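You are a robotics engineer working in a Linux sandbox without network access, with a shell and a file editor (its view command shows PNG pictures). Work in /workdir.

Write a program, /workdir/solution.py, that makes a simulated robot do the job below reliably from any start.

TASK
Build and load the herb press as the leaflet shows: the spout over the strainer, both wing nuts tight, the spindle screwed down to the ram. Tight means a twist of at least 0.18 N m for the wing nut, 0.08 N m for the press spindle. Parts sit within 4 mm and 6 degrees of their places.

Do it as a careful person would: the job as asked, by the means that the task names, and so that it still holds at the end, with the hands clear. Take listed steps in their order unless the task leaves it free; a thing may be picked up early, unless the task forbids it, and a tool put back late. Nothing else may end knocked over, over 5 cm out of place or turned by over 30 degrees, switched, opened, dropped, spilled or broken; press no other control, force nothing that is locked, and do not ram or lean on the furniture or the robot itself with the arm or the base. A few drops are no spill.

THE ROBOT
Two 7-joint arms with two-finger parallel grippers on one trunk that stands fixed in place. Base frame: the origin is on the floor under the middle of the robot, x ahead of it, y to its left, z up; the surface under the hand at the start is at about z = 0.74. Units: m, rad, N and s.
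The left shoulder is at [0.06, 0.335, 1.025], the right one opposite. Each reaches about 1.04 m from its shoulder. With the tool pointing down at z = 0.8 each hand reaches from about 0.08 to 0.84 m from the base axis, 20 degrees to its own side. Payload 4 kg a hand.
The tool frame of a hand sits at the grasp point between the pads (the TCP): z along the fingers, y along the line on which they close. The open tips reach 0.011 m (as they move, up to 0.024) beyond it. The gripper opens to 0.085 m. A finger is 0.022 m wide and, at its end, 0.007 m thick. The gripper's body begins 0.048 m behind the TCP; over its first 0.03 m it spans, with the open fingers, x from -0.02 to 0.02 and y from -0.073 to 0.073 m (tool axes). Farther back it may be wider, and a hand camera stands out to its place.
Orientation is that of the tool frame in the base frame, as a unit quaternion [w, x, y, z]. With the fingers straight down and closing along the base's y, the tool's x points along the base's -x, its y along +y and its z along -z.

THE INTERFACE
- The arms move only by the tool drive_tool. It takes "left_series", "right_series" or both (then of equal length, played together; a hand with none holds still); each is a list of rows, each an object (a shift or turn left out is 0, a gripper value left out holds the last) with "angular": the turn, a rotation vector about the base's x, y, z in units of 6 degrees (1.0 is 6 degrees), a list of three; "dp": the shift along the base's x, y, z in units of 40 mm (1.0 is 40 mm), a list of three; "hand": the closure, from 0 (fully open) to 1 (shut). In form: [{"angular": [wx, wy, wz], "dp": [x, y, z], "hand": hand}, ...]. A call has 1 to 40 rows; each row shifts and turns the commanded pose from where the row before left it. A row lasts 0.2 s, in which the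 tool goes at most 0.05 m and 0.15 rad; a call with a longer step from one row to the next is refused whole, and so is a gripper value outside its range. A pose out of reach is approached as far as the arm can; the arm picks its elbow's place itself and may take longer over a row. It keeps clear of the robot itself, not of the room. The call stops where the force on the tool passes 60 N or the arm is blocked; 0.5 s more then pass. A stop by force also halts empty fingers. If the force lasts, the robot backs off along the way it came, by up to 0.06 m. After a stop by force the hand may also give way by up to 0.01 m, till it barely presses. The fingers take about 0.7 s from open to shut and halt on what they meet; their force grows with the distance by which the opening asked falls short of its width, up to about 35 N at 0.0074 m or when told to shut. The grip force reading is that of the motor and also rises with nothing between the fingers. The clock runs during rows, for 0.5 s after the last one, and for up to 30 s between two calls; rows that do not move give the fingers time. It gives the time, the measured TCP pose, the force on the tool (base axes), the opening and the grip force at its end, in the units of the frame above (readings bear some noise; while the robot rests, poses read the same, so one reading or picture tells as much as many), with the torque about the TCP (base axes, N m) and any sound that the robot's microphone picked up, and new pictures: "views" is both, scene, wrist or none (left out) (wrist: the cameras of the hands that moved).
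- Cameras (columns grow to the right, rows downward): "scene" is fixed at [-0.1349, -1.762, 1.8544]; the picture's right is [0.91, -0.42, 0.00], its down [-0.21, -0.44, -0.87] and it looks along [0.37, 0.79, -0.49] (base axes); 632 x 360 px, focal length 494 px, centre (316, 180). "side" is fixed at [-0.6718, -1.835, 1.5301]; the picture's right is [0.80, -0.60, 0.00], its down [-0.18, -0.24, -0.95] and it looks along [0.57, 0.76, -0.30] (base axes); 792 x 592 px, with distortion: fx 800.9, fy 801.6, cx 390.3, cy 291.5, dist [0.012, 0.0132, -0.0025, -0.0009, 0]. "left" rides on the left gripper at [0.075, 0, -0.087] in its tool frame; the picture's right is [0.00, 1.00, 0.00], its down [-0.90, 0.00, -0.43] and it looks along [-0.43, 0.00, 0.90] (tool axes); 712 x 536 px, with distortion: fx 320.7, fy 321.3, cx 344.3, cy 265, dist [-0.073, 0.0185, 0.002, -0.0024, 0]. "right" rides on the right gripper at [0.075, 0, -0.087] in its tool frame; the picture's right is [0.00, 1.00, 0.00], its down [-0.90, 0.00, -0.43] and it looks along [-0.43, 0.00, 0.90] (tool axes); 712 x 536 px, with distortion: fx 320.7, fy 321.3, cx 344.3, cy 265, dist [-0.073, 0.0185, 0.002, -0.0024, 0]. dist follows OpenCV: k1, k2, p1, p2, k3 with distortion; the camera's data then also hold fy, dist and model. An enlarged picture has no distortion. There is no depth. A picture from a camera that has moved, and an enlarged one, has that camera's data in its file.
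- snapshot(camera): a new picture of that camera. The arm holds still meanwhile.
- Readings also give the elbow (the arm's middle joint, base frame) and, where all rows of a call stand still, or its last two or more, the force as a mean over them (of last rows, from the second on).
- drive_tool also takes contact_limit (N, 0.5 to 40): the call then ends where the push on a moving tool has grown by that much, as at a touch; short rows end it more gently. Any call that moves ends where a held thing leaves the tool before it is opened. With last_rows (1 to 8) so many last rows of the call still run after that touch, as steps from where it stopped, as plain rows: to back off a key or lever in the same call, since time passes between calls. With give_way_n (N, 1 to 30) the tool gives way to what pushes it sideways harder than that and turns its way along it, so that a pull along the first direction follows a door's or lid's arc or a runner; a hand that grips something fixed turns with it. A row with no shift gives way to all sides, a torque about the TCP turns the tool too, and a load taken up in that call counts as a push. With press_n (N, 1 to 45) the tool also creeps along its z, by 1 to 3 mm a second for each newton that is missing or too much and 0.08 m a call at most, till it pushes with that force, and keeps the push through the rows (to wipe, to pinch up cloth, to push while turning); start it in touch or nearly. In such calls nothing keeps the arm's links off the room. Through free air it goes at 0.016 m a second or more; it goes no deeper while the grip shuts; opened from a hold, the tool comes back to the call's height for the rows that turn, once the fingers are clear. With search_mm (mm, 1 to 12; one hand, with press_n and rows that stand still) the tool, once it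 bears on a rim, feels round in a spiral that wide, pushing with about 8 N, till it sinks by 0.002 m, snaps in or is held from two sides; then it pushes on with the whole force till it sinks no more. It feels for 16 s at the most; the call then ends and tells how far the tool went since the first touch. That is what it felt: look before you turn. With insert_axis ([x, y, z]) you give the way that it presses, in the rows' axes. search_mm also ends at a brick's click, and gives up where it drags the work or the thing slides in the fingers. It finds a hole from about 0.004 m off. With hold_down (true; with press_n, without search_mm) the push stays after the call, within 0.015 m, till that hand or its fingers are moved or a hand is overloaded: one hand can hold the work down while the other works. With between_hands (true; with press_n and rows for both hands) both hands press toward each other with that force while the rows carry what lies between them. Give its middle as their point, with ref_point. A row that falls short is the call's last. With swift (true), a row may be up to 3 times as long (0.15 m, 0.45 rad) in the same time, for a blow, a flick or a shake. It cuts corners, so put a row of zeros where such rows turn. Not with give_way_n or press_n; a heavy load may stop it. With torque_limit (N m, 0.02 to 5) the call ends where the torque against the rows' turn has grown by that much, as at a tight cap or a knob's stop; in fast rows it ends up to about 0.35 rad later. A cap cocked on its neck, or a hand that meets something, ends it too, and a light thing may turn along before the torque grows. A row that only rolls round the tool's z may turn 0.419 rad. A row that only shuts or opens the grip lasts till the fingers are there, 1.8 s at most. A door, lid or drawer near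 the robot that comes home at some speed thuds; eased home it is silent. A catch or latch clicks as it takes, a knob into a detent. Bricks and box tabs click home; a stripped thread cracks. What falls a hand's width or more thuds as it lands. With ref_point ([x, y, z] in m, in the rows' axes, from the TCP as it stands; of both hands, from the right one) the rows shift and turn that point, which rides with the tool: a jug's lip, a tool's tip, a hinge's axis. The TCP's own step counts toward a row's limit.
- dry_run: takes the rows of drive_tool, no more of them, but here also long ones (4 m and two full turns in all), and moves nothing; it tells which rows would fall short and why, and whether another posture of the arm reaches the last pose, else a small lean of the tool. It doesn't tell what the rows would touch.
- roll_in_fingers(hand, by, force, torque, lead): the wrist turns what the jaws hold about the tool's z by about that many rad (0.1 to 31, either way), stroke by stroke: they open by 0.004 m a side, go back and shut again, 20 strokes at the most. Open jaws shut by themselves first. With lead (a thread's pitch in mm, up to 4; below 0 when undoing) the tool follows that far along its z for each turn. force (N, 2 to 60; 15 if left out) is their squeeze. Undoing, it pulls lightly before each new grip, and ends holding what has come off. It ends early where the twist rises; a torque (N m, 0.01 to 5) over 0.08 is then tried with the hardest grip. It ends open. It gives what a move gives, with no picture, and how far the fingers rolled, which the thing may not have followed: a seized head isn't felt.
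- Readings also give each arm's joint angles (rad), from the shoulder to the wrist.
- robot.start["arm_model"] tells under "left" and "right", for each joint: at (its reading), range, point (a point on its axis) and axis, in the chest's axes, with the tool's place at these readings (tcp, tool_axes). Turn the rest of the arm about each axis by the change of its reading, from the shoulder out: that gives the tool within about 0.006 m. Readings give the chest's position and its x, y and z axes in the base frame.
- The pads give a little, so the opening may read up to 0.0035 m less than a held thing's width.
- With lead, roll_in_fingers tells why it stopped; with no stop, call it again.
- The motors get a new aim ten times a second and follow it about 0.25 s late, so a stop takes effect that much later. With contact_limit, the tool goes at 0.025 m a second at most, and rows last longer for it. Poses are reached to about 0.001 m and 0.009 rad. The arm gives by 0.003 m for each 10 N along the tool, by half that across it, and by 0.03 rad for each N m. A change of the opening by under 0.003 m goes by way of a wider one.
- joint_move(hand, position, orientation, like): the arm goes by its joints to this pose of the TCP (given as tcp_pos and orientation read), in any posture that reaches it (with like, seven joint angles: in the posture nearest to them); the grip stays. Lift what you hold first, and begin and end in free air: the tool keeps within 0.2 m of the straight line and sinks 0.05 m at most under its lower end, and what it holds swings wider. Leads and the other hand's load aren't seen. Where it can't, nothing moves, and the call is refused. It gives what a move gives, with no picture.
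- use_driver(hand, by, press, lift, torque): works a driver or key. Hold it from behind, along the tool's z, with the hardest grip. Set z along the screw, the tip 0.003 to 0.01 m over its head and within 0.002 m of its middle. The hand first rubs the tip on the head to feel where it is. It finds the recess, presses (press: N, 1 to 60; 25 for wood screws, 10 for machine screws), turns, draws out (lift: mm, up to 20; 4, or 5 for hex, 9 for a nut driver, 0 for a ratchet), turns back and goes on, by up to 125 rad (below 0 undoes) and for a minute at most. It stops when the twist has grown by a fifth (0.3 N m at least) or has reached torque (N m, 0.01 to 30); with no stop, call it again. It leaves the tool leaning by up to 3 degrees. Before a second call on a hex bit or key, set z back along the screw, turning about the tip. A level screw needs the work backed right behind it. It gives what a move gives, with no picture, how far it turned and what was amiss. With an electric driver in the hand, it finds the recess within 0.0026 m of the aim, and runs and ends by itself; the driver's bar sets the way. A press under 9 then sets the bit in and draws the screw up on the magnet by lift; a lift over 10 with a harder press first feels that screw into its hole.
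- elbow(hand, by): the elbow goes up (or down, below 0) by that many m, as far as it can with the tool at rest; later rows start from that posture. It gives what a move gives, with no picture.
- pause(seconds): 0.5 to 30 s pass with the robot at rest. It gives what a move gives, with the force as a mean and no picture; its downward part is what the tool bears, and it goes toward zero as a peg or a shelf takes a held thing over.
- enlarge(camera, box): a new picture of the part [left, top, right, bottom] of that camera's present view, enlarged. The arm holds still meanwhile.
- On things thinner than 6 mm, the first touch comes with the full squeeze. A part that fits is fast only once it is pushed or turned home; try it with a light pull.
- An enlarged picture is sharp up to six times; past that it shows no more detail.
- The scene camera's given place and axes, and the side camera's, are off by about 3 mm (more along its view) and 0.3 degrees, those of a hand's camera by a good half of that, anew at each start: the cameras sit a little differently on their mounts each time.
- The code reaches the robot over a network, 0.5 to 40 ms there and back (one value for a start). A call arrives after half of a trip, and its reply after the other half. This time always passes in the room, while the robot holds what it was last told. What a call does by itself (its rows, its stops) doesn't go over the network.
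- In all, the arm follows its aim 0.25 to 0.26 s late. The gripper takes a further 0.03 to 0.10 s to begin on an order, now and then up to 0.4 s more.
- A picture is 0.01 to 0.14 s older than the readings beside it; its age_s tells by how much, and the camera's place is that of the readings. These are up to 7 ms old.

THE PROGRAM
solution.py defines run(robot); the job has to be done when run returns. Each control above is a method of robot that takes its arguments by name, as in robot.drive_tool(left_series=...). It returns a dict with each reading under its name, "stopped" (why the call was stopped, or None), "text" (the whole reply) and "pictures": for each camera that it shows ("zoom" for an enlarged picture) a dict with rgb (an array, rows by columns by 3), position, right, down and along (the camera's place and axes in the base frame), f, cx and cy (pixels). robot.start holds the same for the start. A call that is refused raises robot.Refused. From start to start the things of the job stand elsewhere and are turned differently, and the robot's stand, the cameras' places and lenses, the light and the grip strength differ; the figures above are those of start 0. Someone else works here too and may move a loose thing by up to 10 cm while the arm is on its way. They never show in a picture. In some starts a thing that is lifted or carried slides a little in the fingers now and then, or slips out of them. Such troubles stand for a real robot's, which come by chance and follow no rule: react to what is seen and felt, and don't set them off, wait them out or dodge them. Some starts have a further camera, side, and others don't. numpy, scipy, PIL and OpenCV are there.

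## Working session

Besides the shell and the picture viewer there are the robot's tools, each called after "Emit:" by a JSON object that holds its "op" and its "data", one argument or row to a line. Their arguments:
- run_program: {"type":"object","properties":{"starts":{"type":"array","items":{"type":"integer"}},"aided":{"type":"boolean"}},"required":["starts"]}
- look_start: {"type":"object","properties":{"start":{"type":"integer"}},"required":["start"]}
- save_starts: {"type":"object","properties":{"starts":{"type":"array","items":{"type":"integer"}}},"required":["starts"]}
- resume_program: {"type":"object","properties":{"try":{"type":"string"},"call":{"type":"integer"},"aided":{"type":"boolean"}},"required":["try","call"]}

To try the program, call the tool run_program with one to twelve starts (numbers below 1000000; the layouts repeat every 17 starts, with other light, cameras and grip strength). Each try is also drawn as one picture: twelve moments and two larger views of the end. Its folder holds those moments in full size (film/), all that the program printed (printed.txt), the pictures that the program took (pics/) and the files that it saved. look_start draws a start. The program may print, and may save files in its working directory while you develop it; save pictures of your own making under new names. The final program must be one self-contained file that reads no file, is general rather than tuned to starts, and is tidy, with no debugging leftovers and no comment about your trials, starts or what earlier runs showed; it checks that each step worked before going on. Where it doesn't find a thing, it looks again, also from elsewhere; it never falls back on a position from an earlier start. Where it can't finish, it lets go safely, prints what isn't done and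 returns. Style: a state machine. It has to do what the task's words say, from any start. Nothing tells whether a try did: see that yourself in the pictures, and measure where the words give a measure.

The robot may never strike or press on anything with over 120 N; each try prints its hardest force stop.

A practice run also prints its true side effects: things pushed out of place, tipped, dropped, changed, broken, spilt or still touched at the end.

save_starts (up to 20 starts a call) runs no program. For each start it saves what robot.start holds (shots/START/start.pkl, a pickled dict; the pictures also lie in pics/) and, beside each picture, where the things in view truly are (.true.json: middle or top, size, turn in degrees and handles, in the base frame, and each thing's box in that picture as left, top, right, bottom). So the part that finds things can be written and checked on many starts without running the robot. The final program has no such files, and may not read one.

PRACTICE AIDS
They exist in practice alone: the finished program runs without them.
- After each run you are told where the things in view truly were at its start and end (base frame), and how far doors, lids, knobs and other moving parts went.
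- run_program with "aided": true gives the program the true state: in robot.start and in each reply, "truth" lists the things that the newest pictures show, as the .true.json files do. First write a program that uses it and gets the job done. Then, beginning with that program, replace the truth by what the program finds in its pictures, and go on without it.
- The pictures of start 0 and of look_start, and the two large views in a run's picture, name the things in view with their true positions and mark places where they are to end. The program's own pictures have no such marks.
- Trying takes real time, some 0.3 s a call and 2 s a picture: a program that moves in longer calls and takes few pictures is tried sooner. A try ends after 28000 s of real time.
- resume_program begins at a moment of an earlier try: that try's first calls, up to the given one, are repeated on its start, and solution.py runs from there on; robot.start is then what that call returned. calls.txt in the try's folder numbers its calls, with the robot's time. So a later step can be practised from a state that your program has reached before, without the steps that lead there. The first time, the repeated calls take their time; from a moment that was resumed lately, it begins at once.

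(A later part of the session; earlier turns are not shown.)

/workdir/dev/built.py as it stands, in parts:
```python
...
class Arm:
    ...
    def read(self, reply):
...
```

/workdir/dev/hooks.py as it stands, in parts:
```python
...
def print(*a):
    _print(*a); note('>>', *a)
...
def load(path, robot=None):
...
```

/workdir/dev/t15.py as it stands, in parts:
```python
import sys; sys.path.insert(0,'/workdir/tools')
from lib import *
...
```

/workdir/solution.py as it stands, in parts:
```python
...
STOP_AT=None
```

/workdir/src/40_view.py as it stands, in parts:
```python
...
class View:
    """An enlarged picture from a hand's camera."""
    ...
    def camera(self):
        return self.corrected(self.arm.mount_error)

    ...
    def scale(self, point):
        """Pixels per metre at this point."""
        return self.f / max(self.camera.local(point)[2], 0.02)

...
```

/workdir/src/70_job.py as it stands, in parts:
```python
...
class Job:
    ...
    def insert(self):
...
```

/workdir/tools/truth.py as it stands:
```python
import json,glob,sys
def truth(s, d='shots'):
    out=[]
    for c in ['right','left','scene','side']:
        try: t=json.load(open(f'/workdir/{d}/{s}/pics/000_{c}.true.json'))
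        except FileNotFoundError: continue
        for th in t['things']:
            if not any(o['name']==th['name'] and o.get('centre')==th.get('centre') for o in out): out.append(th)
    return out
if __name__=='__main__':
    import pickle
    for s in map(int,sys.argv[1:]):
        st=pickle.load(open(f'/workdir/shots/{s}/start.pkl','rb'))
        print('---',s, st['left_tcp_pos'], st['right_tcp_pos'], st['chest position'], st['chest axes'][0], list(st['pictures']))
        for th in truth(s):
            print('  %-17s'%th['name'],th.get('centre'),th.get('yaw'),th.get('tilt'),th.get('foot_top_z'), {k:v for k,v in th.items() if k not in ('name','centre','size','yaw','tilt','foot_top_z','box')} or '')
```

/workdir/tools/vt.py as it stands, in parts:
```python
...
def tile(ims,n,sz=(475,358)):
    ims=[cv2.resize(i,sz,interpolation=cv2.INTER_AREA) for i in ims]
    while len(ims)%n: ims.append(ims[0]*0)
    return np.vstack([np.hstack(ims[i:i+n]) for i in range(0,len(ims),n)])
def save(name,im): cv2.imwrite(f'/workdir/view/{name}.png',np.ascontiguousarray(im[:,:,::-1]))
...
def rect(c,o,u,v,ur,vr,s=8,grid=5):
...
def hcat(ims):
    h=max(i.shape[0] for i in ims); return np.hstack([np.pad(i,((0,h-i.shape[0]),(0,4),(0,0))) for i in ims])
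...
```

```bash
cd /workdir/runs/013_start11 && grep -v '^      \.' log.txt | cut -c1-200 | head -230
```

```text
## SURVEY  call 0 real 0 cpu 1
both ([0.3997 0.1411 1.0907] [0.19 0.21 -0.40 1.50 0.08 1.45 2.55]) ([0.3991 -0.4416 1.0896] [-1.32 0.54 -1.62 1.58 0.54 1.59 2.85])
both ([0.4003 0.4387 1.0897] [-1.30 0.36 -1.37 1.57 0.36 1.50 3.06]) ([0.4025 -0.1396 1.0906] [-0.34 0.45 -1.31 1.48 0.44 1.54 2.19])
both ([0.6200 0.4382 1.0868] [-0.70 0.73 -1.17 1.05 0.72 1.55 2.90]) ([0.6186 -0.1399 1.0907] [-0.04 0.75 -1.07 0.92 0.77 1.62 2.41])
both ([0.6199 0.1418 1.0933] [-0.05 0.74 -1.05 0.92 0.76 1.62 2.43]) ([0.6216 -0.4404 1.0887] [-0.71 0.75 -1.20 1.03 0.73 1.56 2.90])
calibrated [0.5663 -0.0245 0.7400] -96.1 [-0.80 -0.59 -0.93] [-0.20 -0.02 -0.08] [0.08 -0.00 -0.09]
calibrated [0.5663 -0.0241 0.7400] -96 [-0.54 -0.62 -1.51] [0.03 0.07 -0.06] [0.08 0.00 -0.09]
found teal tray 0.681 [0.5608 0.3282 0.7400] 90 0
found cream tray 0.585 [0.5331 -0.3242 0.7400] -90 0
found leaflet 0.599 [0.8214 -0.2644 0.7400] -77 0
found drip pan 0.666 [0.5413 0.3983 0.7456] 20 0
found beam 0.645 [0.4460 -0.4071 0.7554] 162 3
found drain disc 0.74 [0.7082 0.1579 0.7393] 0 1
found spindle 0.6 [0.6112 -0.3236 0.7445] 0 1
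found herb bag 0.746 [0.6651 0.3716 0.7449] 0 8
found strainer 0.637 [0.3793 0.1650 0.7401] 0 1
found oil cup 0.596 [0.3949 0.0863 0.7405] 0 1
found stave basket 0.293 [0.7206 -0.1773 0.7405] 0 1
found ram 0.415 [0.5059 -0.3143 0.7456] 0 0
found collar 0.484 [0.4828 -0.1744 0.7406] 0 2
found collar 0.455 [0.4136 -0.1478 0.7407] 0 1
found wing nut 0.39 [0.4012 -0.0498 0.7410] 148 1
found wing nut 0.366 [0.7315 -0.3379 0.7406] 121 3
## CHOOSE  call 26 real 90 cpu 35
plan left cost 0.134 grip 0 0.046 direct True open 0.06 yaw 105 lean 0.688
## APPROACH oil cup call 27 real 109 cpu 36
sight oil cup 0.576 [0.19 -0.51 -0.18]
   at [0.3949 0.0859 0.7403] tilt 0.659 views 7
plan left cost 0.0341 grip 0 0.046 direct True open 0.06 yaw 105 lean 0.659
## GRASP oil cup call 30 real 113 cpu 37
sight oil cup 0.506 [0.12 0.08 -0.01]
   at [0.3950 0.0858 0.7402] tilt 0.426 views 8
## CARRY oil cup call 35 real 120 cpu 37
aim True 0.034 [0.5116 -0.0185 0.7520] tool yaw 159
## ALIGN oil cup call 36 real 125 cpu 37
frame 0.356 [0.17 -0.49 0.00] -0.0397
load (0.49 0.51) ([0.06 0.09 0.62] [-0.05 -0.37 -0.00]) ([-0.65 0.38 1.44] [-0.74 -0.79 0.06])
aim True 0.0158 [0.5118 -0.0190 0.7520] tool yaw 159
load (0.582 0.588) ([-0.23 0.08 0.23] [-0.05 -0.14 -0.00]) ([-0.51 0.33 0.56] [-0.57 -0.31 0.01])
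## INSERT oil cup call 44 real 137 cpu 38
lowered [0.14 0.22 0.87]
## CHECK oil cup call 47 real 142 cpu 38
check 0.649 (0.523 1) [-0.53 -0.10 0.36] 0.279 -105
>> the oil cup is in place
## CHOOSE oil cup call 48 real 143 cpu 39
plan left cost 6.33 grip 0.852 0.05 direct True open 0.064 yaw 165 lean 11.6
## APPROACH strainer call 48 real 145 cpu 40
sight strainer 0.454 [-0.05 -0.60 -0.15]
   at [0.3794 0.1646 0.7399] tilt 0.325 views 4
plan left cost 6.33 grip 0.852 0.05 direct True open 0.064 yaw 165 lean 11.7
## GRASP strainer call 51 real 152 cpu 43
sight strainer 0.426 [0.26 0.16 0.07]
   at [0.3794 0.1647 0.7397] tilt 0.596 views 5
## CARRY strainer call 59 real 166 cpu 43
aim True 5.47 [0.5112 -0.0191 0.7740] tool yaw 39
## ALIGN strainer call 60 real 174 cpu 44
frame 0.382 [-0.15 0.23 -0.00] -0.0406
load (0.49 0.503) ([1.11 0.16 -0.17] [0.01 -0.01 -0.00]) ([1.74 0.28 -0.76] [-0.30 0.87 0.01])
aim True 5.58 [0.5111 -0.0188 0.7740] tool yaw 129
## CARRY strainer call 62 real 178 cpu 45
aim True 5.58 [0.5111 -0.0188 0.7740] tool yaw 129
## ALIGN strainer call 63 real 185 cpu 45
frame 0.372 [-0.04 -0.30 0.00] 0.0899
load (0.51 0.509) ([0.17 0.06 -0.16] [-0.05 0.21 -0.00]) ([0.63 0.01 -0.56] [0.12 0.94 0.00])
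aim True 35.6 [0.5110 -0.0192 0.7740] tool yaw 129
load (0.53 0.517) ([0.16 0.05 -0.14] [-0.07 0.22 0.00]) ([0.93 -0.16 -0.77] [0.71 1.49 0.03])
## INSERT strainer call 69 real 196 cpu 47
lowered [1.67 1.23 -0.01]
## CHECK strainer call 72 real 201 cpu 47
check 0.582 (0.476 1) [1.22 0.47 0.11] 0.27 -135
>> the strainer is in place
## CHOOSE strainer call 73 real 203 cpu 47
plan left cost 0.0813 grip 0 0.0074 direct True open 0.0214 yaw -115 lean 0.458
## APPROACH drip pan call 73 real 203 cpu 48
sight drip pan 0.53 [0.08 0.20 0.49]
   at [0.5413 0.3983 0.7457] tilt 0.421 views 5
plan left cost 0.0813 grip 0 0.0074 direct True open 0.0214 yaw -101 lean 0.421
## GRASP drip pan call 76 real 210 cpu 49
sight drip pan 0.442 [0.05 0.43 0.01]
   at [0.5413 0.3985 0.7456] tilt 0.381 views 6
## CARRY drip pan call 81 real 218 cpu 50
aim True 0.0812 [0.5951 -0.0279 0.7980] tool yaw 144
## ALIGN drip pan call 83 real 232 cpu 51
frame 0.404 [0.03 0.41 -0.00] -0.0526
load (0.669 0.448) ([0.26 0.18 -0.36] [0.19 0.18 -0.00]) ([-2.37 0.34 5.81] [-0.33 -8.50 1.75])
aim True 0.0408 [0.5951 -0.0275 0.7980] tool yaw 144
load (0.724 0.733) ([0.08 0.04 -0.12] [0.05 0.12 -0.00]) ([0.06 0.07 -0.10] [-0.10 0.09 -0.87])
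## INSERT drip pan call 91 real 247 cpu 52
lowered [0.50 0.59 0.37]
## CHECK drip pan call 94 real 254 cpu 52
check 0.794 (0.456 1) [-0.06 0.17 0.33] 0.275 0.0584
>> the drip pan is in place
## CHOOSE drip pan call 95 real 256 cpu 53
plan left cost 4.02 grip 1 0.0504 direct True open 0.0644 yaw 135 lean 0.824
## APPROACH drain disc call 95 real 259 cpu 56
sight drain disc 0.557 [0.46 -0.94 1.77]
   at [0.7081 0.1576 0.7396] tilt 0.345 views 8
plan left cost 4.1 grip 1 0.0504 direct True open 0.0644 yaw 135 lean 0.345
## GRASP drain disc call 98 real 274 cpu 60
sight drain disc 0.503 [0.7977 -0.8324 1.1785]
   at [0.7082 0.1575 0.7396] tilt 0.327 views 9
## CARRY drain disc call 102 real 286 cpu 61
aim True 2.94 [0.5951 -0.0273 0.8070] tool yaw 159
## ALIGN drain disc call 103 real 298 cpu 62
frame 0.383 [-0.12 -0.06 0.00] -0.0386
load (0.548 0.549) ([0.59 0.26 0.10] [-0.00 0.31 0.00]) ([0.42 0.30 0.48] [0.06 -0.72 -0.01])
aim True 3.18 [0.5949 -0.0274 0.8070] tool yaw 53.9
## CARRY drain disc call 105 real 302 cpu 63
aim True 3.18 [0.5949 -0.0274 0.8070] tool yaw 53.9
## ALIGN drain disc call 106 real 311 cpu 64
frame 0.364 [0.07 0.26 0.00] -0.136
load (0.478 0.483) ([0.12 0.02 0.07] [-0.03 -0.43 -0.00]) ([-0.11 0.08 0.33] [-0.28 -1.08 0.05])
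aim True 3.2 [0.5950 -0.0272 0.8070] tool yaw 53.8
load (0.41 0.263) ([-0.02 -0.00 0.04] [-0.04 -0.07 0.00]) ([-0.40 -0.40 -1.11] [0.76 -17.11 -0.04])
## INSERT drain disc call 114 real 329 cpu 66
lowered [-0.16 -0.08 1.44]
## CHECK drain disc call 117 real 337 cpu 66
check 0.505 (0.465 1) [-0.08 -0.20 0.67] 0.491 150
>> the drain disc is in place
## CHOOSE drain disc call 118 real 339 cpu 66
plan left cost 0.0871 grip 0 0.048 direct True open 0.062 yaw -180 lean 8.26
## APPROACH herb bag call 118 real 339 cpu 67
sight herb bag 0.607 [2.82 -0.39 4.08]
   at [0.6678 0.3711 0.7488] tilt 5.94 views 4
plan left cost 0.051 grip 0 0.048 direct True open 0.062 yaw -180 lean 5.94
## GRASP herb bag call 121 real 348 cpu 68
sight herb bag 0.539 [-1.34 0.44 -1.35]
   at [0.6661 0.3716 0.7470] tilt 4.73 views 5
## CARRY herb bag call 127 real 356 cpu 69
aim True 0.0511 [0.5949 -0.0274 0.8180] tool yaw -156
## ALIGN herb bag call 128 real 368 cpu 69
frame 0.358 [0.47 -0.03 -0.00] -0.0191
load (0.315 0.506) ([-0.07 0.12 -0.10] [0.02 -0.18 -0.00]) ([-8.96 0.51 2.53] [-0.45 -24.46 0.14])
aim True 1.15 [0.5954 -0.0274 0.8180] tool yaw 114
## CARRY herb bag call 130 real 374 cpu 70
aim True 1.15 [0.5954 -0.0274 0.8180] tool yaw 114
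## ALIGN herb bag call 131 real 383 cpu 70
frame 0.372 [-0.23 -0.32 -0.00] -0.173
load (0.54 0.579) ([0.10 0.05 -0.18] [0.02 0.13 -0.00]) ([-0.97 0.34 -2.88] [-0.71 -10.79 -0.04])
aim True 1.24 [0.5951 -0.0279 0.8180] tool yaw 174
## CARRY herb bag call 133 real 386 cpu 71
aim True 1.24 [0.5951 -0.0279 0.8180] tool yaw 174
## ALIGN herb bag call 134 real 394 cpu 72
frame 0.472 [-0.30 -0.10 0.00] 0.312
load (0.516 0.528) ([0.12 0.02 -0.16] [0.02 0.13 0.00]) ([0.60 -0.14 -1.09] [-0.53 -0.22 0.01])
aim True 1.25 [0.5949 -0.0278 0.8180] tool yaw 174
load (0.533 0.585) ([0.19 0.02 -0.18] [0.02 -0.19 -0.00]) ([-0.55 -0.20 -2.49] [0.72 -9.13 -0.02])
## INSERT herb bag call 143 real 414 cpu 73
lowered [-1.10 -0.22 4.71]
searched [-2.50 1.28 0.41]
## CHECK herb bag call 147 real 449 cpu 73
check 0.424 (0.464 0.95) [-0.23 0.83 0.02] 0.109 -87.7
>> the herb bag is in place
## CHOOSE herb bag call 148 real 450 cpu 73
plan right cost 1.14 grip 0 0.0585 direct True open 0.0725 yaw -105 lean 0.895
## APPROACH stave basket call 149 real 454 cpu 74
sight stave basket 0.296 [0.03 -1.01 -0.25]
   at [0.7209 -0.1772 0.7403] tilt 0.777 views 9
plan right cost 1.02 grip 0 0.0585 direct True open 0.0725 yaw -105 lean 0.777
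## GRASP stave basket call 152 real 462 cpu 76
sight stave basket 0.317 [0.84 -0.17 0.41]
   at [0.7211 -0.1771 0.7403] tilt 0.649 views 10
## CARRY stave basket call 156 real 468 cpu 77
aim True 0.382 [0.5949 -0.0278 0.8070] tool yaw -81.1
## ALIGN stave basket call 157 real 473 cpu 77
frame 0.306 [0.36 -0.04 -0.00] 0.0436
load (0.279 0.387) ([0.36 0.03 -0.08] [0.10 0.58 0.00]) ([-0.11 0.18 1.01] [-0.39 -1.10 0.02])
aim True 0.368 [0.5952 -0.0278 0.8070] tool yaw -66
load (0.374 0.313) ([0.09 -0.04 -0.05] [-0.02 0.13 -0.00]) ([0.37 0.27 0.04] [-0.97 0.91 0.02])
## INSERT stave basket call 164 real 483 cpu 78
lowered [0.02 0.43 1.22]
## CHECK stave basket call 167 real 493 cpu 78
check 0.429 (0.346 1) [-0.15 -0.25 0.65] 0.7 29.7
>> the stave basket is in place
## CHOOSE stave basket call 168 real 495 cpu 79
plan right cost 0.0023 grip 0 0.0237 direct True open 0.0377 yaw -60 lean 0.494
## APPROACH ram call 168 real 495 cpu 79
sight ram 0.411 [0.12 0.33 0.14]
   at [0.5061 -0.3142 0.7455] tilt 0.21 views 5
plan right cost 0.00212 grip 0 0.0237 direct True open 0.0377 yaw -60 lean 0.21
## GRASP ram call 171 real 501 cpu 80
sight ram 0.379 [0.32 -0.17 -0.06]
   at [0.5061 -0.3142 0.7455] tilt 0.341 views 6
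## CARRY ram call 175 real 508 cpu 81
aim True 0.00212 [0.5951 -0.0281 0.8430] tool yaw -66.1
## ALIGN ram call 176 real 516 cpu 82
frame 0.361 [0.11 0.70 0.00] 0.0938
load (0.499 0.544) ([-0.08 -0.09 -0.28] [-0.08 0.11 0.00]) ([0.29 -0.16 -0.54] [0.15 1.53 0.01])
aim True 7.17e-05 [0.5952 -0.0273 0.8430] tool yaw -66
load (0.603 0.625) ([0.17 -0.02 -0.20] [0.03 0.44 -0.00]) ([0.34 0.08 0.16] [-0.21 1.69 -0.01])
## INSERT ram call 185 real 528 cpu 83
lowered [-0.79 0.51 1.06]
## CHECK ram call 188 real 536 cpu 83
check 0.491 (0.354 1) [-0.52 -0.17 0.14] 0.324 30.2
>> the ram is in place
## CHOOSE ram call 189 real 538 cpu 83
plan right cost 0.0748 grip 0 0.0376 direct True open 0.0516 yaw 162 lean 3.29
## APPROACH beam call 189 real 538 cpu 83
sight beam 0.546 [0.89 0.47 0.46]
   at [0.4461 -0.4071 0.7554] tilt 2.94 views 3
plan right cost 0.054 grip 0 0.0376 direct True open 0.0516 yaw 162 lean 2.94
## GRASP beam call 192 real 545 cpu 85
sight beam 0.597 [0.97 0.62 0.21]
   at [0.4463 -0.4071 0.7553] tilt 2.79 views 4
## CARRY beam call 199 real 555 cpu 86
aim True 0.0538 [0.5955 -0.0270 0.8930] tool yaw -96
## ALIGN beam call 200 real 563 cpu 87
frame 0.411 [-0.11 0.29 0.00] -0.0333
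load (0.74 0.748) ([0.80 -0.11 0.12] [-0.06 -0.01 -0.02]) ([0.83 -0.15 0.10] [0.01 -0.34 -0.02])
aim True 0.0179 [0.5954 -0.0268 0.8930] tool yaw -96
load (0.708 0.711) ([0.04 -0.03 0.01] [-0.02 -0.07 0.00]) ([-0.01 -0.24 -0.00] [0.84 -0.31 -0.02])
## INSERT beam call 206 real 572 cpu 88
lowered [-0.05 -0.45 0.72]
## CHECK beam call 209 real 584 cpu 88
check 0.718 (0.528 1) [-0.41 -0.76 0.34] 0.144 0.0462
>> the beam is in place
## CHOOSE beam call 210 real 585 cpu 88
plan right cost 1.5 grip 0 0.0226 direct True open 0.0366 yaw -90 lean 0.721
## APPROACH collar call 210 real 590 cpu 93
sight collar 0.538 [0.03 3.37 7.20]
   at [0.4136 -0.1456 0.7450] tilt 3.92 views 6
plan right cost 1.5 grip 0 0.0226 direct True open 0.0366 yaw -90 lean 3.92
## GRASP collar call 213 real 599 cpu 95
sight collar 0.524 [0.55 0.34 -1.26]
   at [0.4136 -0.1466 0.7428] tilt 3.02 views 7
## CARRY collar call 218 real 607 cpu 96
aim True 1.5 [0.5870 -0.1063 0.9090] tool yaw -96
## ALIGN collar call 219 real 612 cpu 97
frame 0.412 [-0.06 -0.71 0.00] -0.00306
load (0.448 0.544) ([-0.28 -0.01 -0.12] [-0.02 0.34 -0.00]) ([1.69 -0.09 -2.52] [-0.52 3.55 0.03])
```

```bash
cd /workdir && cat > tools/sheet.py <<'E'
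"""sheet.py RUNGLOB FILEGLOB[,FILEGLOB] [cols] [w]"""
import sys,glob,cv2,os,numpy as np
sys.path.insert(0,'/workdir/tools')
from vt import *
fs=[f for d in sorted(glob.glob('/workdir/runs/'+sys.argv[1])) for g in sys.argv[2].split(',') for f in sorted(glob.glob(d+'/'+g))]
n=int(sys.argv[3]) if len(sys.argv)>3 else 4; w=int(sys.argv[4]) if len(sys.argv)>4 else 1600//n
ims=[]
for f in fs[:30]:
    im=cv2.imread(f)[:,:,::-1]; im=cv2.resize(im,(w,w*3//4),interpolation=cv2.INTER_AREA).copy()
    cv2.putText(im,f.split('runs/')[1][:3]+' '+os.path.basename(f)[:-4],(3,14),0,0.45,(255,255,0),1); ims.append(im)
save('sheet',tile(ims,n,(w,w*3//4))); print(len(fs))
E
tail -n +1 runs/013_start11/log.txt | grep -A14 'ALIGN collar' | cut -c1-220; python tools/sheet.py '013*' '*_bag.jpg,*_collar.jpg' 4
```

```text
## ALIGN collar call 219 real 612 cpu 97
frame 0.412 [-0.06 -0.71 0.00] -0.00306
load (0.448 0.544) ([-0.28 -0.01 -0.12] [-0.02 0.34 -0.00]) ([1.69 -0.09 -2.52] [-0.52 3.55 0.03])
>> align: there is no free place to set the collar down
## RECOVER collar call 221 real 643 cpu 125
## FINISH collar call 221 real 643 cpu 125
      . 222 448 r 1  [0.5876 -0.1036 0.9711] yaw -96 gap 32.0 F [-0.50 -0.40 0.00] M [-0.02 0.01 0.02] q [0.04 0.83 -0.85 1.09 0.59 1.45 0.70]
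      . 223 450 r 5  [0.5874 -0.1046 1.0124] yaw -96 gap 32.0 F [-0.10 0.40 0.10] M [0.03 -0.05 -0.03] q [0.06 0.80 -0.85 0.99 0.57 1.55 0.73]
      . 224 454 r 16  [0.3394 -0.5032 1.0620] yaw -111 gap 32.0 F [0.50 -0.20 -0.90] M [0.01 -0.01 0.01] q [-1.47 0.14 -1.02 1.73 0.12 1.34 1.64]
>> Not done: collar, collar, wing nut, wing nut, spindle
10
```

View /workdir/view/sheet.png

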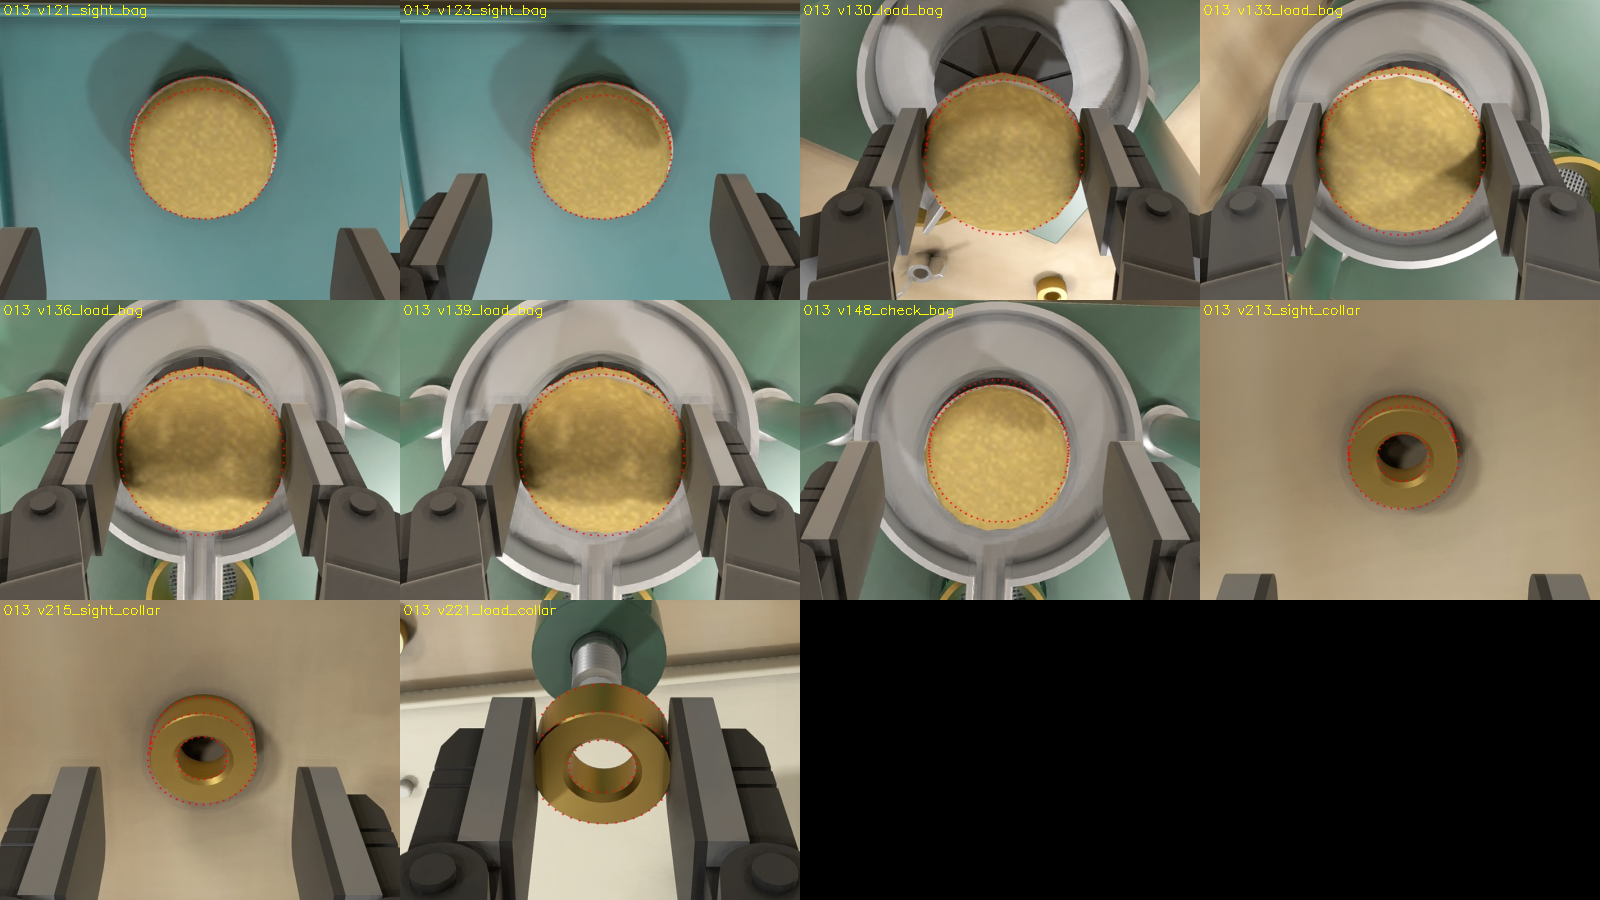

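```bash
cd /workdir && ls runs/013_start11/pics | sed -n 1,200p | grep png | tr '\n' ' ' | cut -c1-1500; echo; head -5 runs/013_start11/calls.txt | cut -c1-200; python tools/sheet.py '013*' 'v123_*.jpg,v130_load*,v133_load*,v148*' 2 790
```

```text
000_left.png 000_right.png 000_scene.png 000_side.png 002_zoom.png 003_zoom.png 006_zoom.png 007_zoom.png 009_zoom.png 010_zoom.png 013_zoom.png 014_zoom.png 018_zoom.png 021_zoom.png 023_zoom.png 027_zoom.png 030_zoom.png 032_zoom.png 036_zoom.png 037_zoom.png 040_zoom.png 046_zoom.png 047_zoom.png 049_zoom.png 059_zoom.png 062_zoom.png 063_zoom.png 065_zoom.png 075_zoom.png 076_zoom.png 078_zoom.png 079_zoom.png 082_zoom.png 089_zoom.png 091_zoom.png 092_zoom.png 095_zoom.png 102_zoom.png 103_zoom.png 105_zoom.png 114_zoom.png 117_zoom.png 118_zoom.png 120_zoom.png 125_zoom.png 126_zoom.png 128_zoom.png 129_zoom.png 131_zoom.png 140_zoom.png 143_zoom.png 144_zoom.png 146_zoom.png 153_zoom.png 154_zoom.png 156_zoom.png 157_zoom.png 159_zoom.png 160_zoom.png 164_zoom.png 174_zoom.png 177_zoom.png 178_zoom.png 181_zoom.png 185_zoom.png 186_zoom.png 188_zoom.png 196_zoom.png 198_zoom.png 199_zoom.png 201_zoom.png 206_zoom.png 207_zoom.png 210_zoom.png 218_zoom.png 221_zoom.png 222_zoom.png 224_zoom.png 231_zoom.png 232_zoom.png 237_zoom.png 241_zoom.png 243_zoom.png 244_zoom.png 247_zoom.png 252_zoom.png 253_zoom.png 

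1 2.5 s drive_tool
2 2.5 s enlarge
3 2.5 s enlarge
4 6.4 s drive_tool
5 6.4 s enlarge
4
```

View /workdir/view/sheet.png

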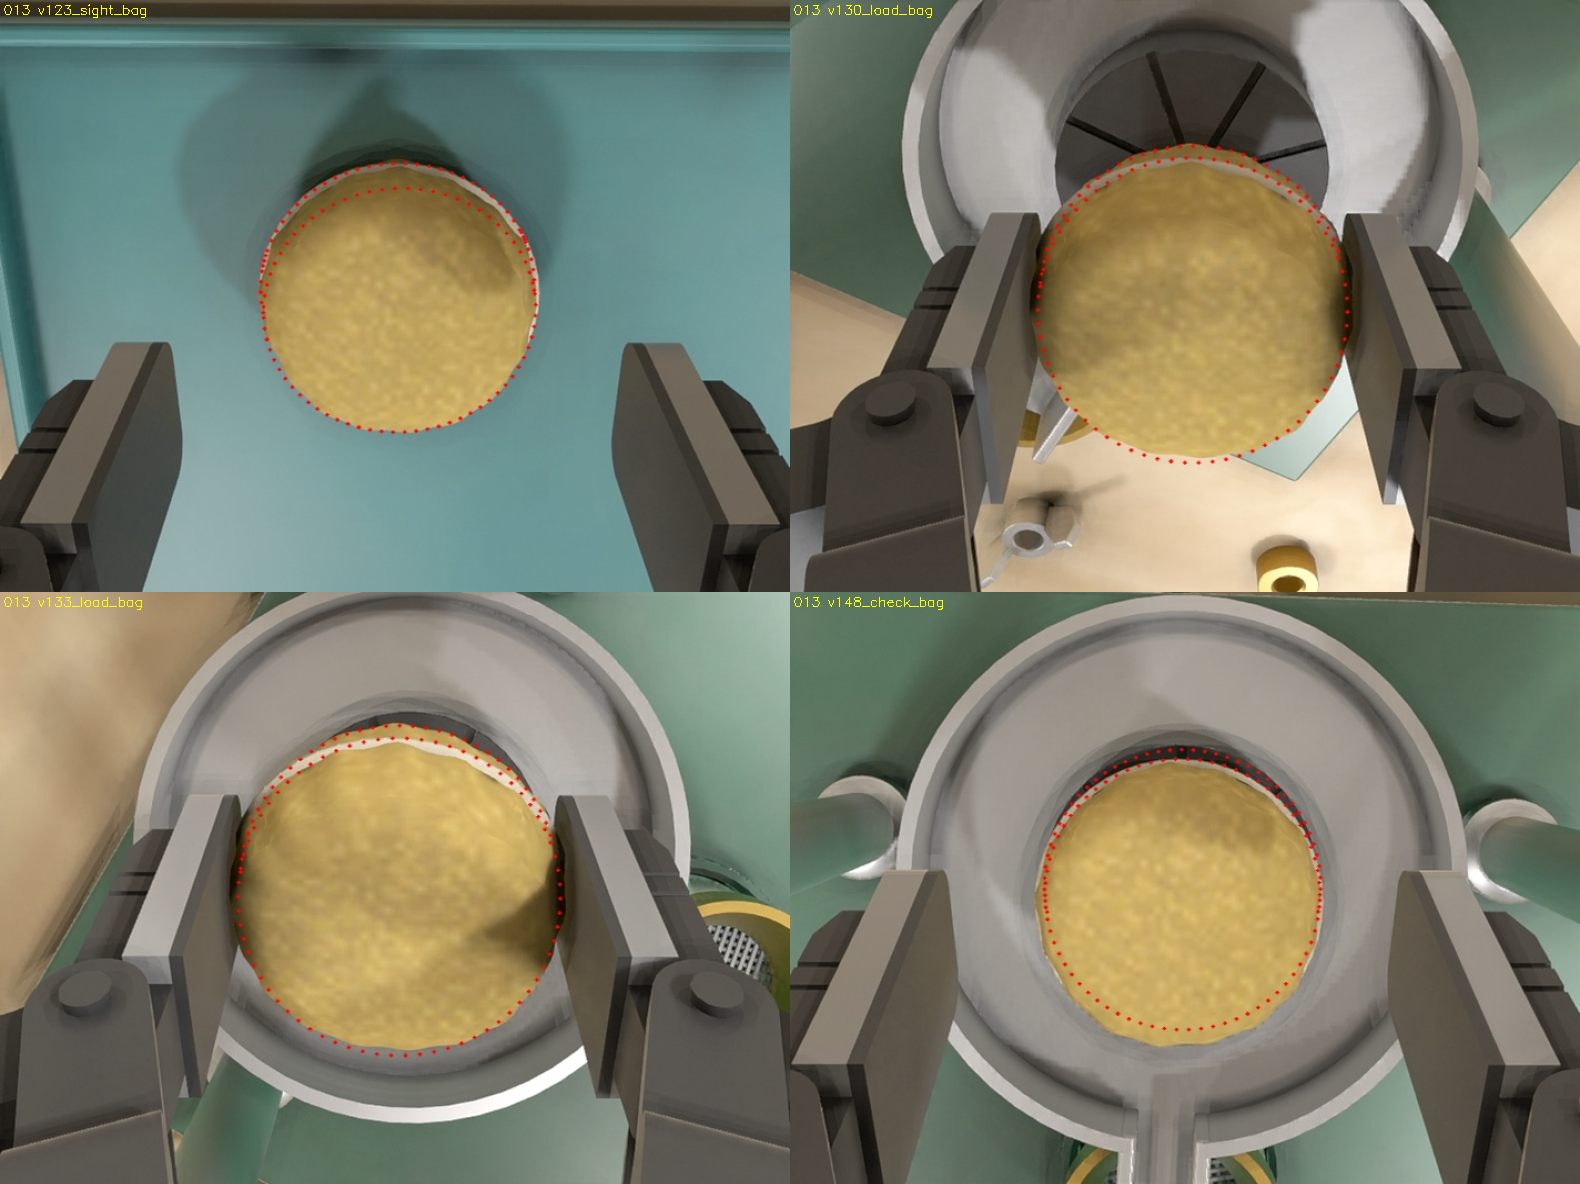

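```bash
cd /workdir && ls runs/013_start11/*load*.jpg | xargs -n1 basename | tr '\n' ' '; python tools/sheet.py '013*' 'v038_load*,v065_load*,v085_load*,v108_load*,v159_load*,v178_load*,v202_load*,v221_load*,v215*' 3 600
```

```text
v038_load_cup.jpg v040_load_cup.jpg v062_load_strainer.jpg v065_load_strainer.jpg v067_load_strainer.jpg v085_load_pan.jpg v087_load_pan.jpg v105_load_disc.jpg v108_load_disc.jpg v110_load_disc.jpg v130_load_bag.jpg v133_load_bag.jpg v136_load_bag.jpg v139_load_bag.jpg v159_load_basket.jpg v161_load_basket.jpg v178_load_ram.jpg v181_load_ram.jpg v202_load_beam.jpg v206_load_beam.jpg v221_load_collar.jpg 9
```

View /workdir/view/sheet.png

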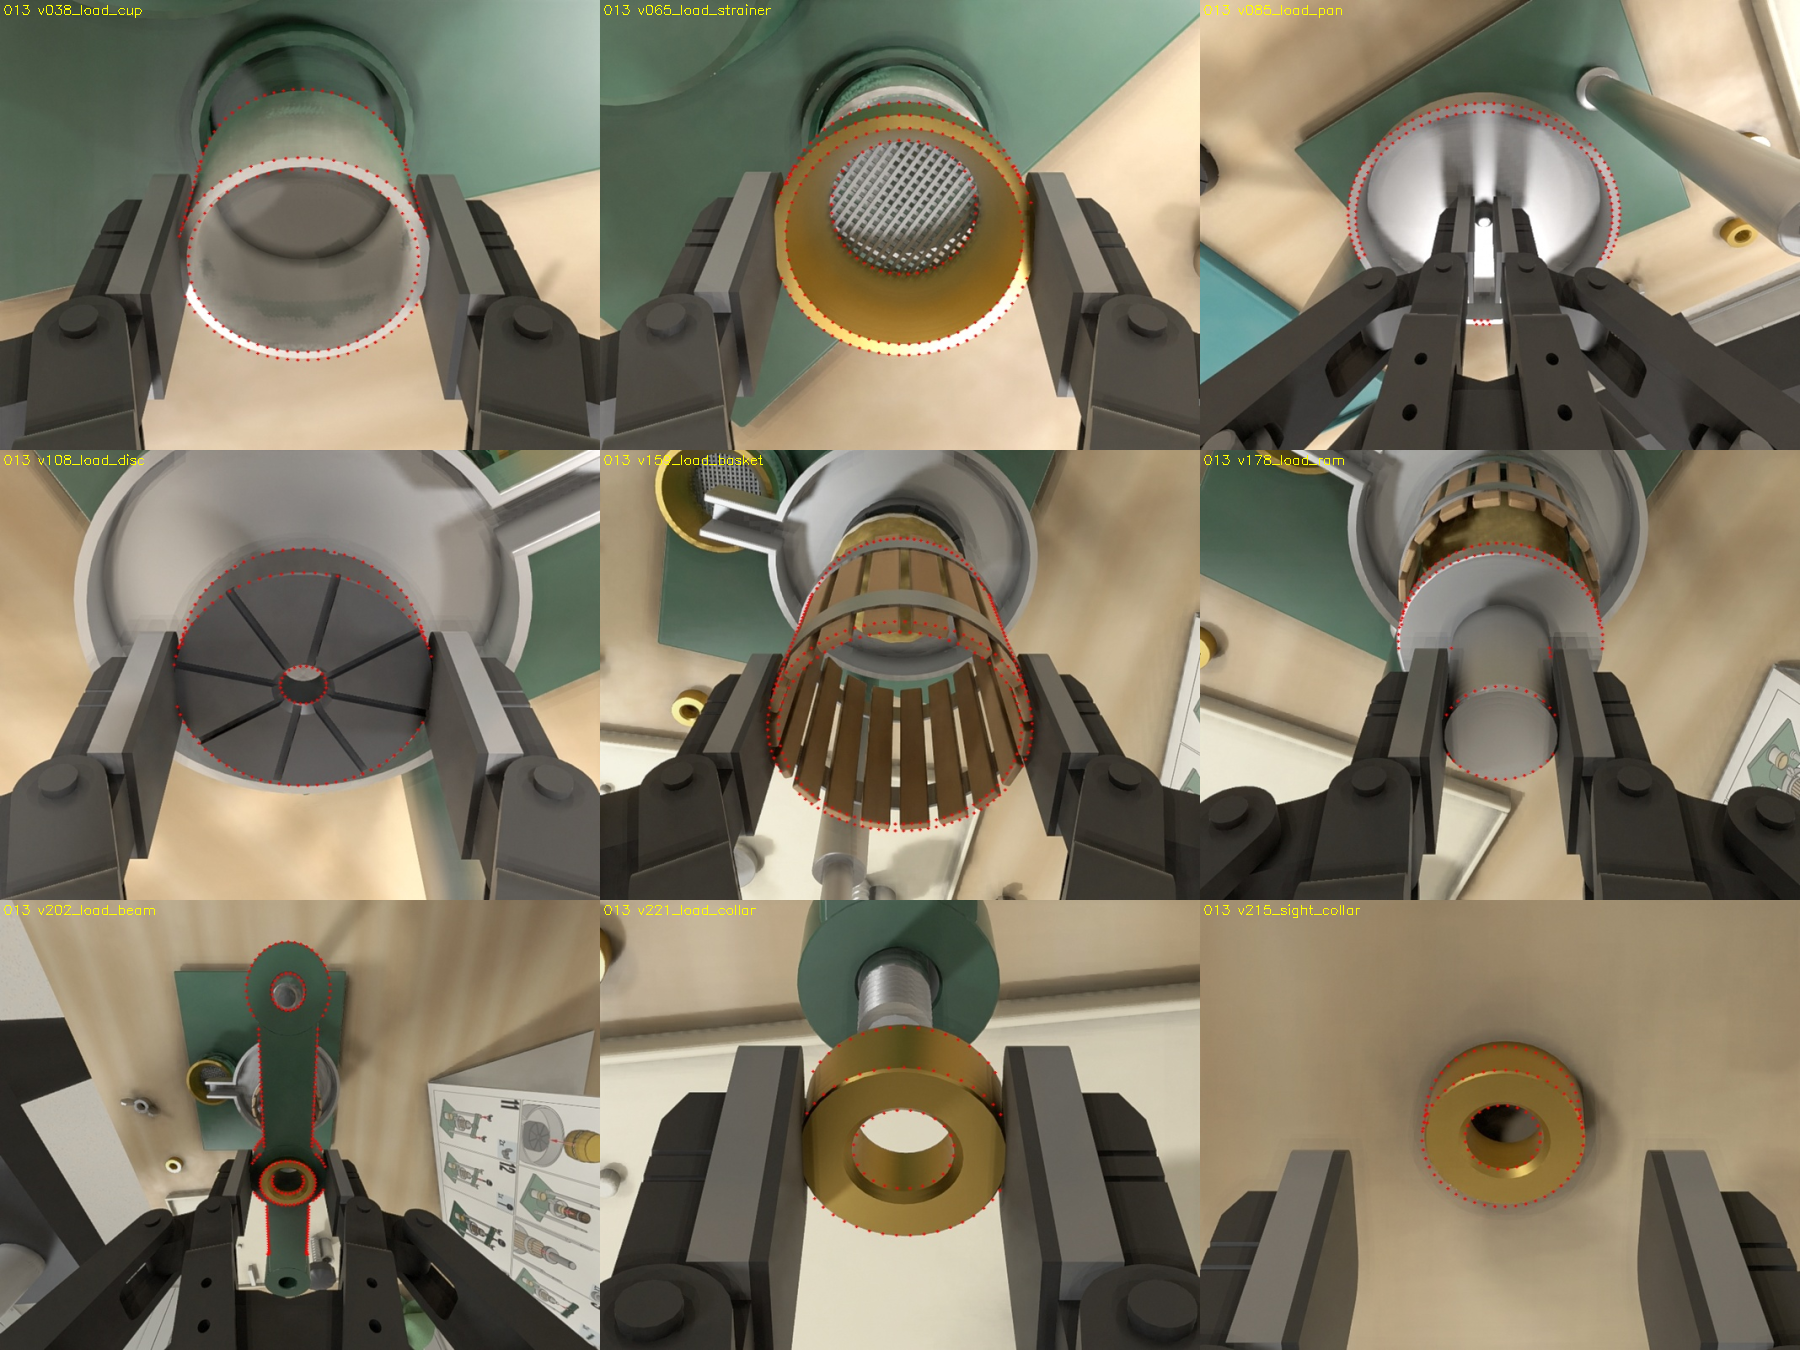

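```bash
cd /workdir && python - <<'E'
import sys; sys.path.insert(0,'tools')
from truth import truth
from collections import defaultdict
d=defaultdict(set)
for s in range(17):
    for t in truth(s):
        if 'size' in t: d[t['name']].add(tuple(t['size']))
for k,v in d.items(): print(k,sorted(v)[:6])
E
grep -B1 '## CARRY' runs/013_start11/log.txt | grep -oE 'gap [0-9.]+' | tr '\n' ' '; sed -n '/GRASP collar/,/ALIGN collar/p' runs/013_start11/log.txt | cut -c1-200
```

```text
press frame [(0.22, 0.18, 0.186)]
oil cup [(0.046, 0.046, 0.03)]
brass strainer [(0.05, 0.049, 0.018)]
drip pan [(0.104, 0.13, 0.024)]
drain disc [(0.05, 0.05, 0.011)]
herb bag [(0.048, 0.048, 0.025)]
stave basket [(0.059, 0.059, 0.055)]
press ram [(0.051, 0.051, 0.042)]
press beam [(0.188, 0.037, 0.02)]
brass collar [(0.022, 0.022, 0.009)]
wing nut [(0.047, 0.018, 0.021)]
press spindle [(0.052, 0.052, 0.078)]
teal parts tray [(0.24, 0.3, 0.012)]
cream parts tray [(0.24, 0.3, 0.04)]
gap 45.9 gap 49.7 gap 7.9 gap 50.9 gap 48.9 gap 59.6 gap 23.7 gap 36.8 gap 22.7 ## GRASP collar call 213 real 599 cpu 95
      . 214 410 r 8  [0.4150 -0.1455 0.7895] yaw -90 gap 36.5 F [0.30 -0.20 -0.10] M [0.01 -0.01 0.01] q [0.00 0.79 -0.75 1.92 0.76 0.82 0.38]
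sight collar 0.524 [0.55 0.34 -1.26]
   at [0.4136 -0.1466 0.7428] tilt 3.02 views 7
      . 216 412 r 3  [0.4151 -0.1457 0.7897] yaw -90 gap 36.5 F [0.50 0.60 -0.30] M [0.02 -0.02 0.02] q [-0.02 0.79 -0.76 1.93 0.76 0.80 0.38]
      . 217 414 r 8 {'contact_limit': 4} [0.4148 -0.1453 0.7673] yaw -90 gap 36.5 F [0.20 0.00 -0.40] M [0.00 0.02 -0.02] q [0.01 0.83 -0.72 1.94 0.80 0.75 0.35]
      . 218 415 r 1  [0.4149 -0.1453 0.7673] yaw -90 gap 22.7 F [0.50 -1.00 0.30] M [0.01 -0.02 -0.02] q [0.01 0.83 -0.72 1.94 0.80 0.75 0.35]
## CARRY collar call 218 real 607 cpu 96
aim True 1.5 [0.5870 -0.1063 0.9090] tool yaw -96
      . 219 419 r 14  [0.5876 -0.1036 0.9711] yaw -96 gap 22.7 F [-0.20 0.70 0.50] M [-0.03 0.03 0.01] q [0.04 0.83 -0.85 1.09 0.59 1.45 0.70]
## ALIGN collar call 219 real 612 cpu 97
```

```bash
cd /workdir && cat >> tools/lib.py <<'E'
def devmod():
    import importlib.util,subprocess
    src=''.join(open(f).read() for f in sorted(glob.glob('/workdir/src/[0-9]*.py')))+open('/workdir/dev/hooks.py').read()+'\nRESUME=STOP_AT=None\nLOG=sys.stdout\n'
    import types; m=types.ModuleType('sol'); sys.modules['sol']=m; open('/tmp/sol.py','w').write(src); exec(compile(src,'/tmp/sol.py','exec'),m.__dict__); m.print=m._print
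    return m
def ck(S,pat):
    return S.load(sorted(glob.glob('/workdir/runs/'+pat))[-1])[0]
def vrect(v,o,ur,vr,s=10,grid=2,R=np.eye(3),axes=(0,1)):
    c=v.camera; d=dict(position=c.p,right=c.R[:,0],down=c.R[:,1],along=c.R[:,2],f=v.f,cx=v.centre[0]-.5,cy=v.centre[1]-.5,rgb=v.rgb)
    return rect(d,o,R[:,axes[0]],R[:,axes[1]],ur,vr,s,grid)
E
cat > dev/t16.py <<'E'
import sys; sys.path.insert(0,'/workdir/tools')
from lib import *
S=devmod(); from sol import *
j=ck(S,'013*/c210_APPROACH.pkl'); t=j.thing; p0=t.pose; print(p0.p)
j2=ck(S,'013*/c218_CARRY.pkl')
import json
def pic(n,arm,gap):
    d=json.load(open(f'runs/013_start11/pics/{n}_zoom.json')); d['rgb']=cv2.imread(f'runs/013_start11/pics/{n}_zoom.png')[:,:,::-1].copy(); arm.gap=gap
    return View(d,arm)
vs=[pic('244',j.arm,.0365),pic('247',j.arm,.0365)]+sorted(t.views,key=lambda v:-v.scale(p0.p))[:2]
save('c',hcat([vrect(v,np.r_[p0.p[:2],0.7485],(-15,15),(-15,15),14) for v in vs]))
print([v.scale(p0.p)/1000 for v in vs],[v.camera.p-p0.p for v in vs])
E
python dev/t16.py
```

```text
[ 0.4136 -0.1478  0.7407]
[np.float64(8.123106223508662), np.float64(7.8942210421523455), np.float64(1.9043234527634114), np.float64(1.7994020055085231)] [array([-0.0025,  0.077 ,  0.181 ]), array([0.0049, 0.0832, 0.1326]), array([0.0778, 0.1419, 0.3368]), array([0.1746, 0.0497, 0.3369])]
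```

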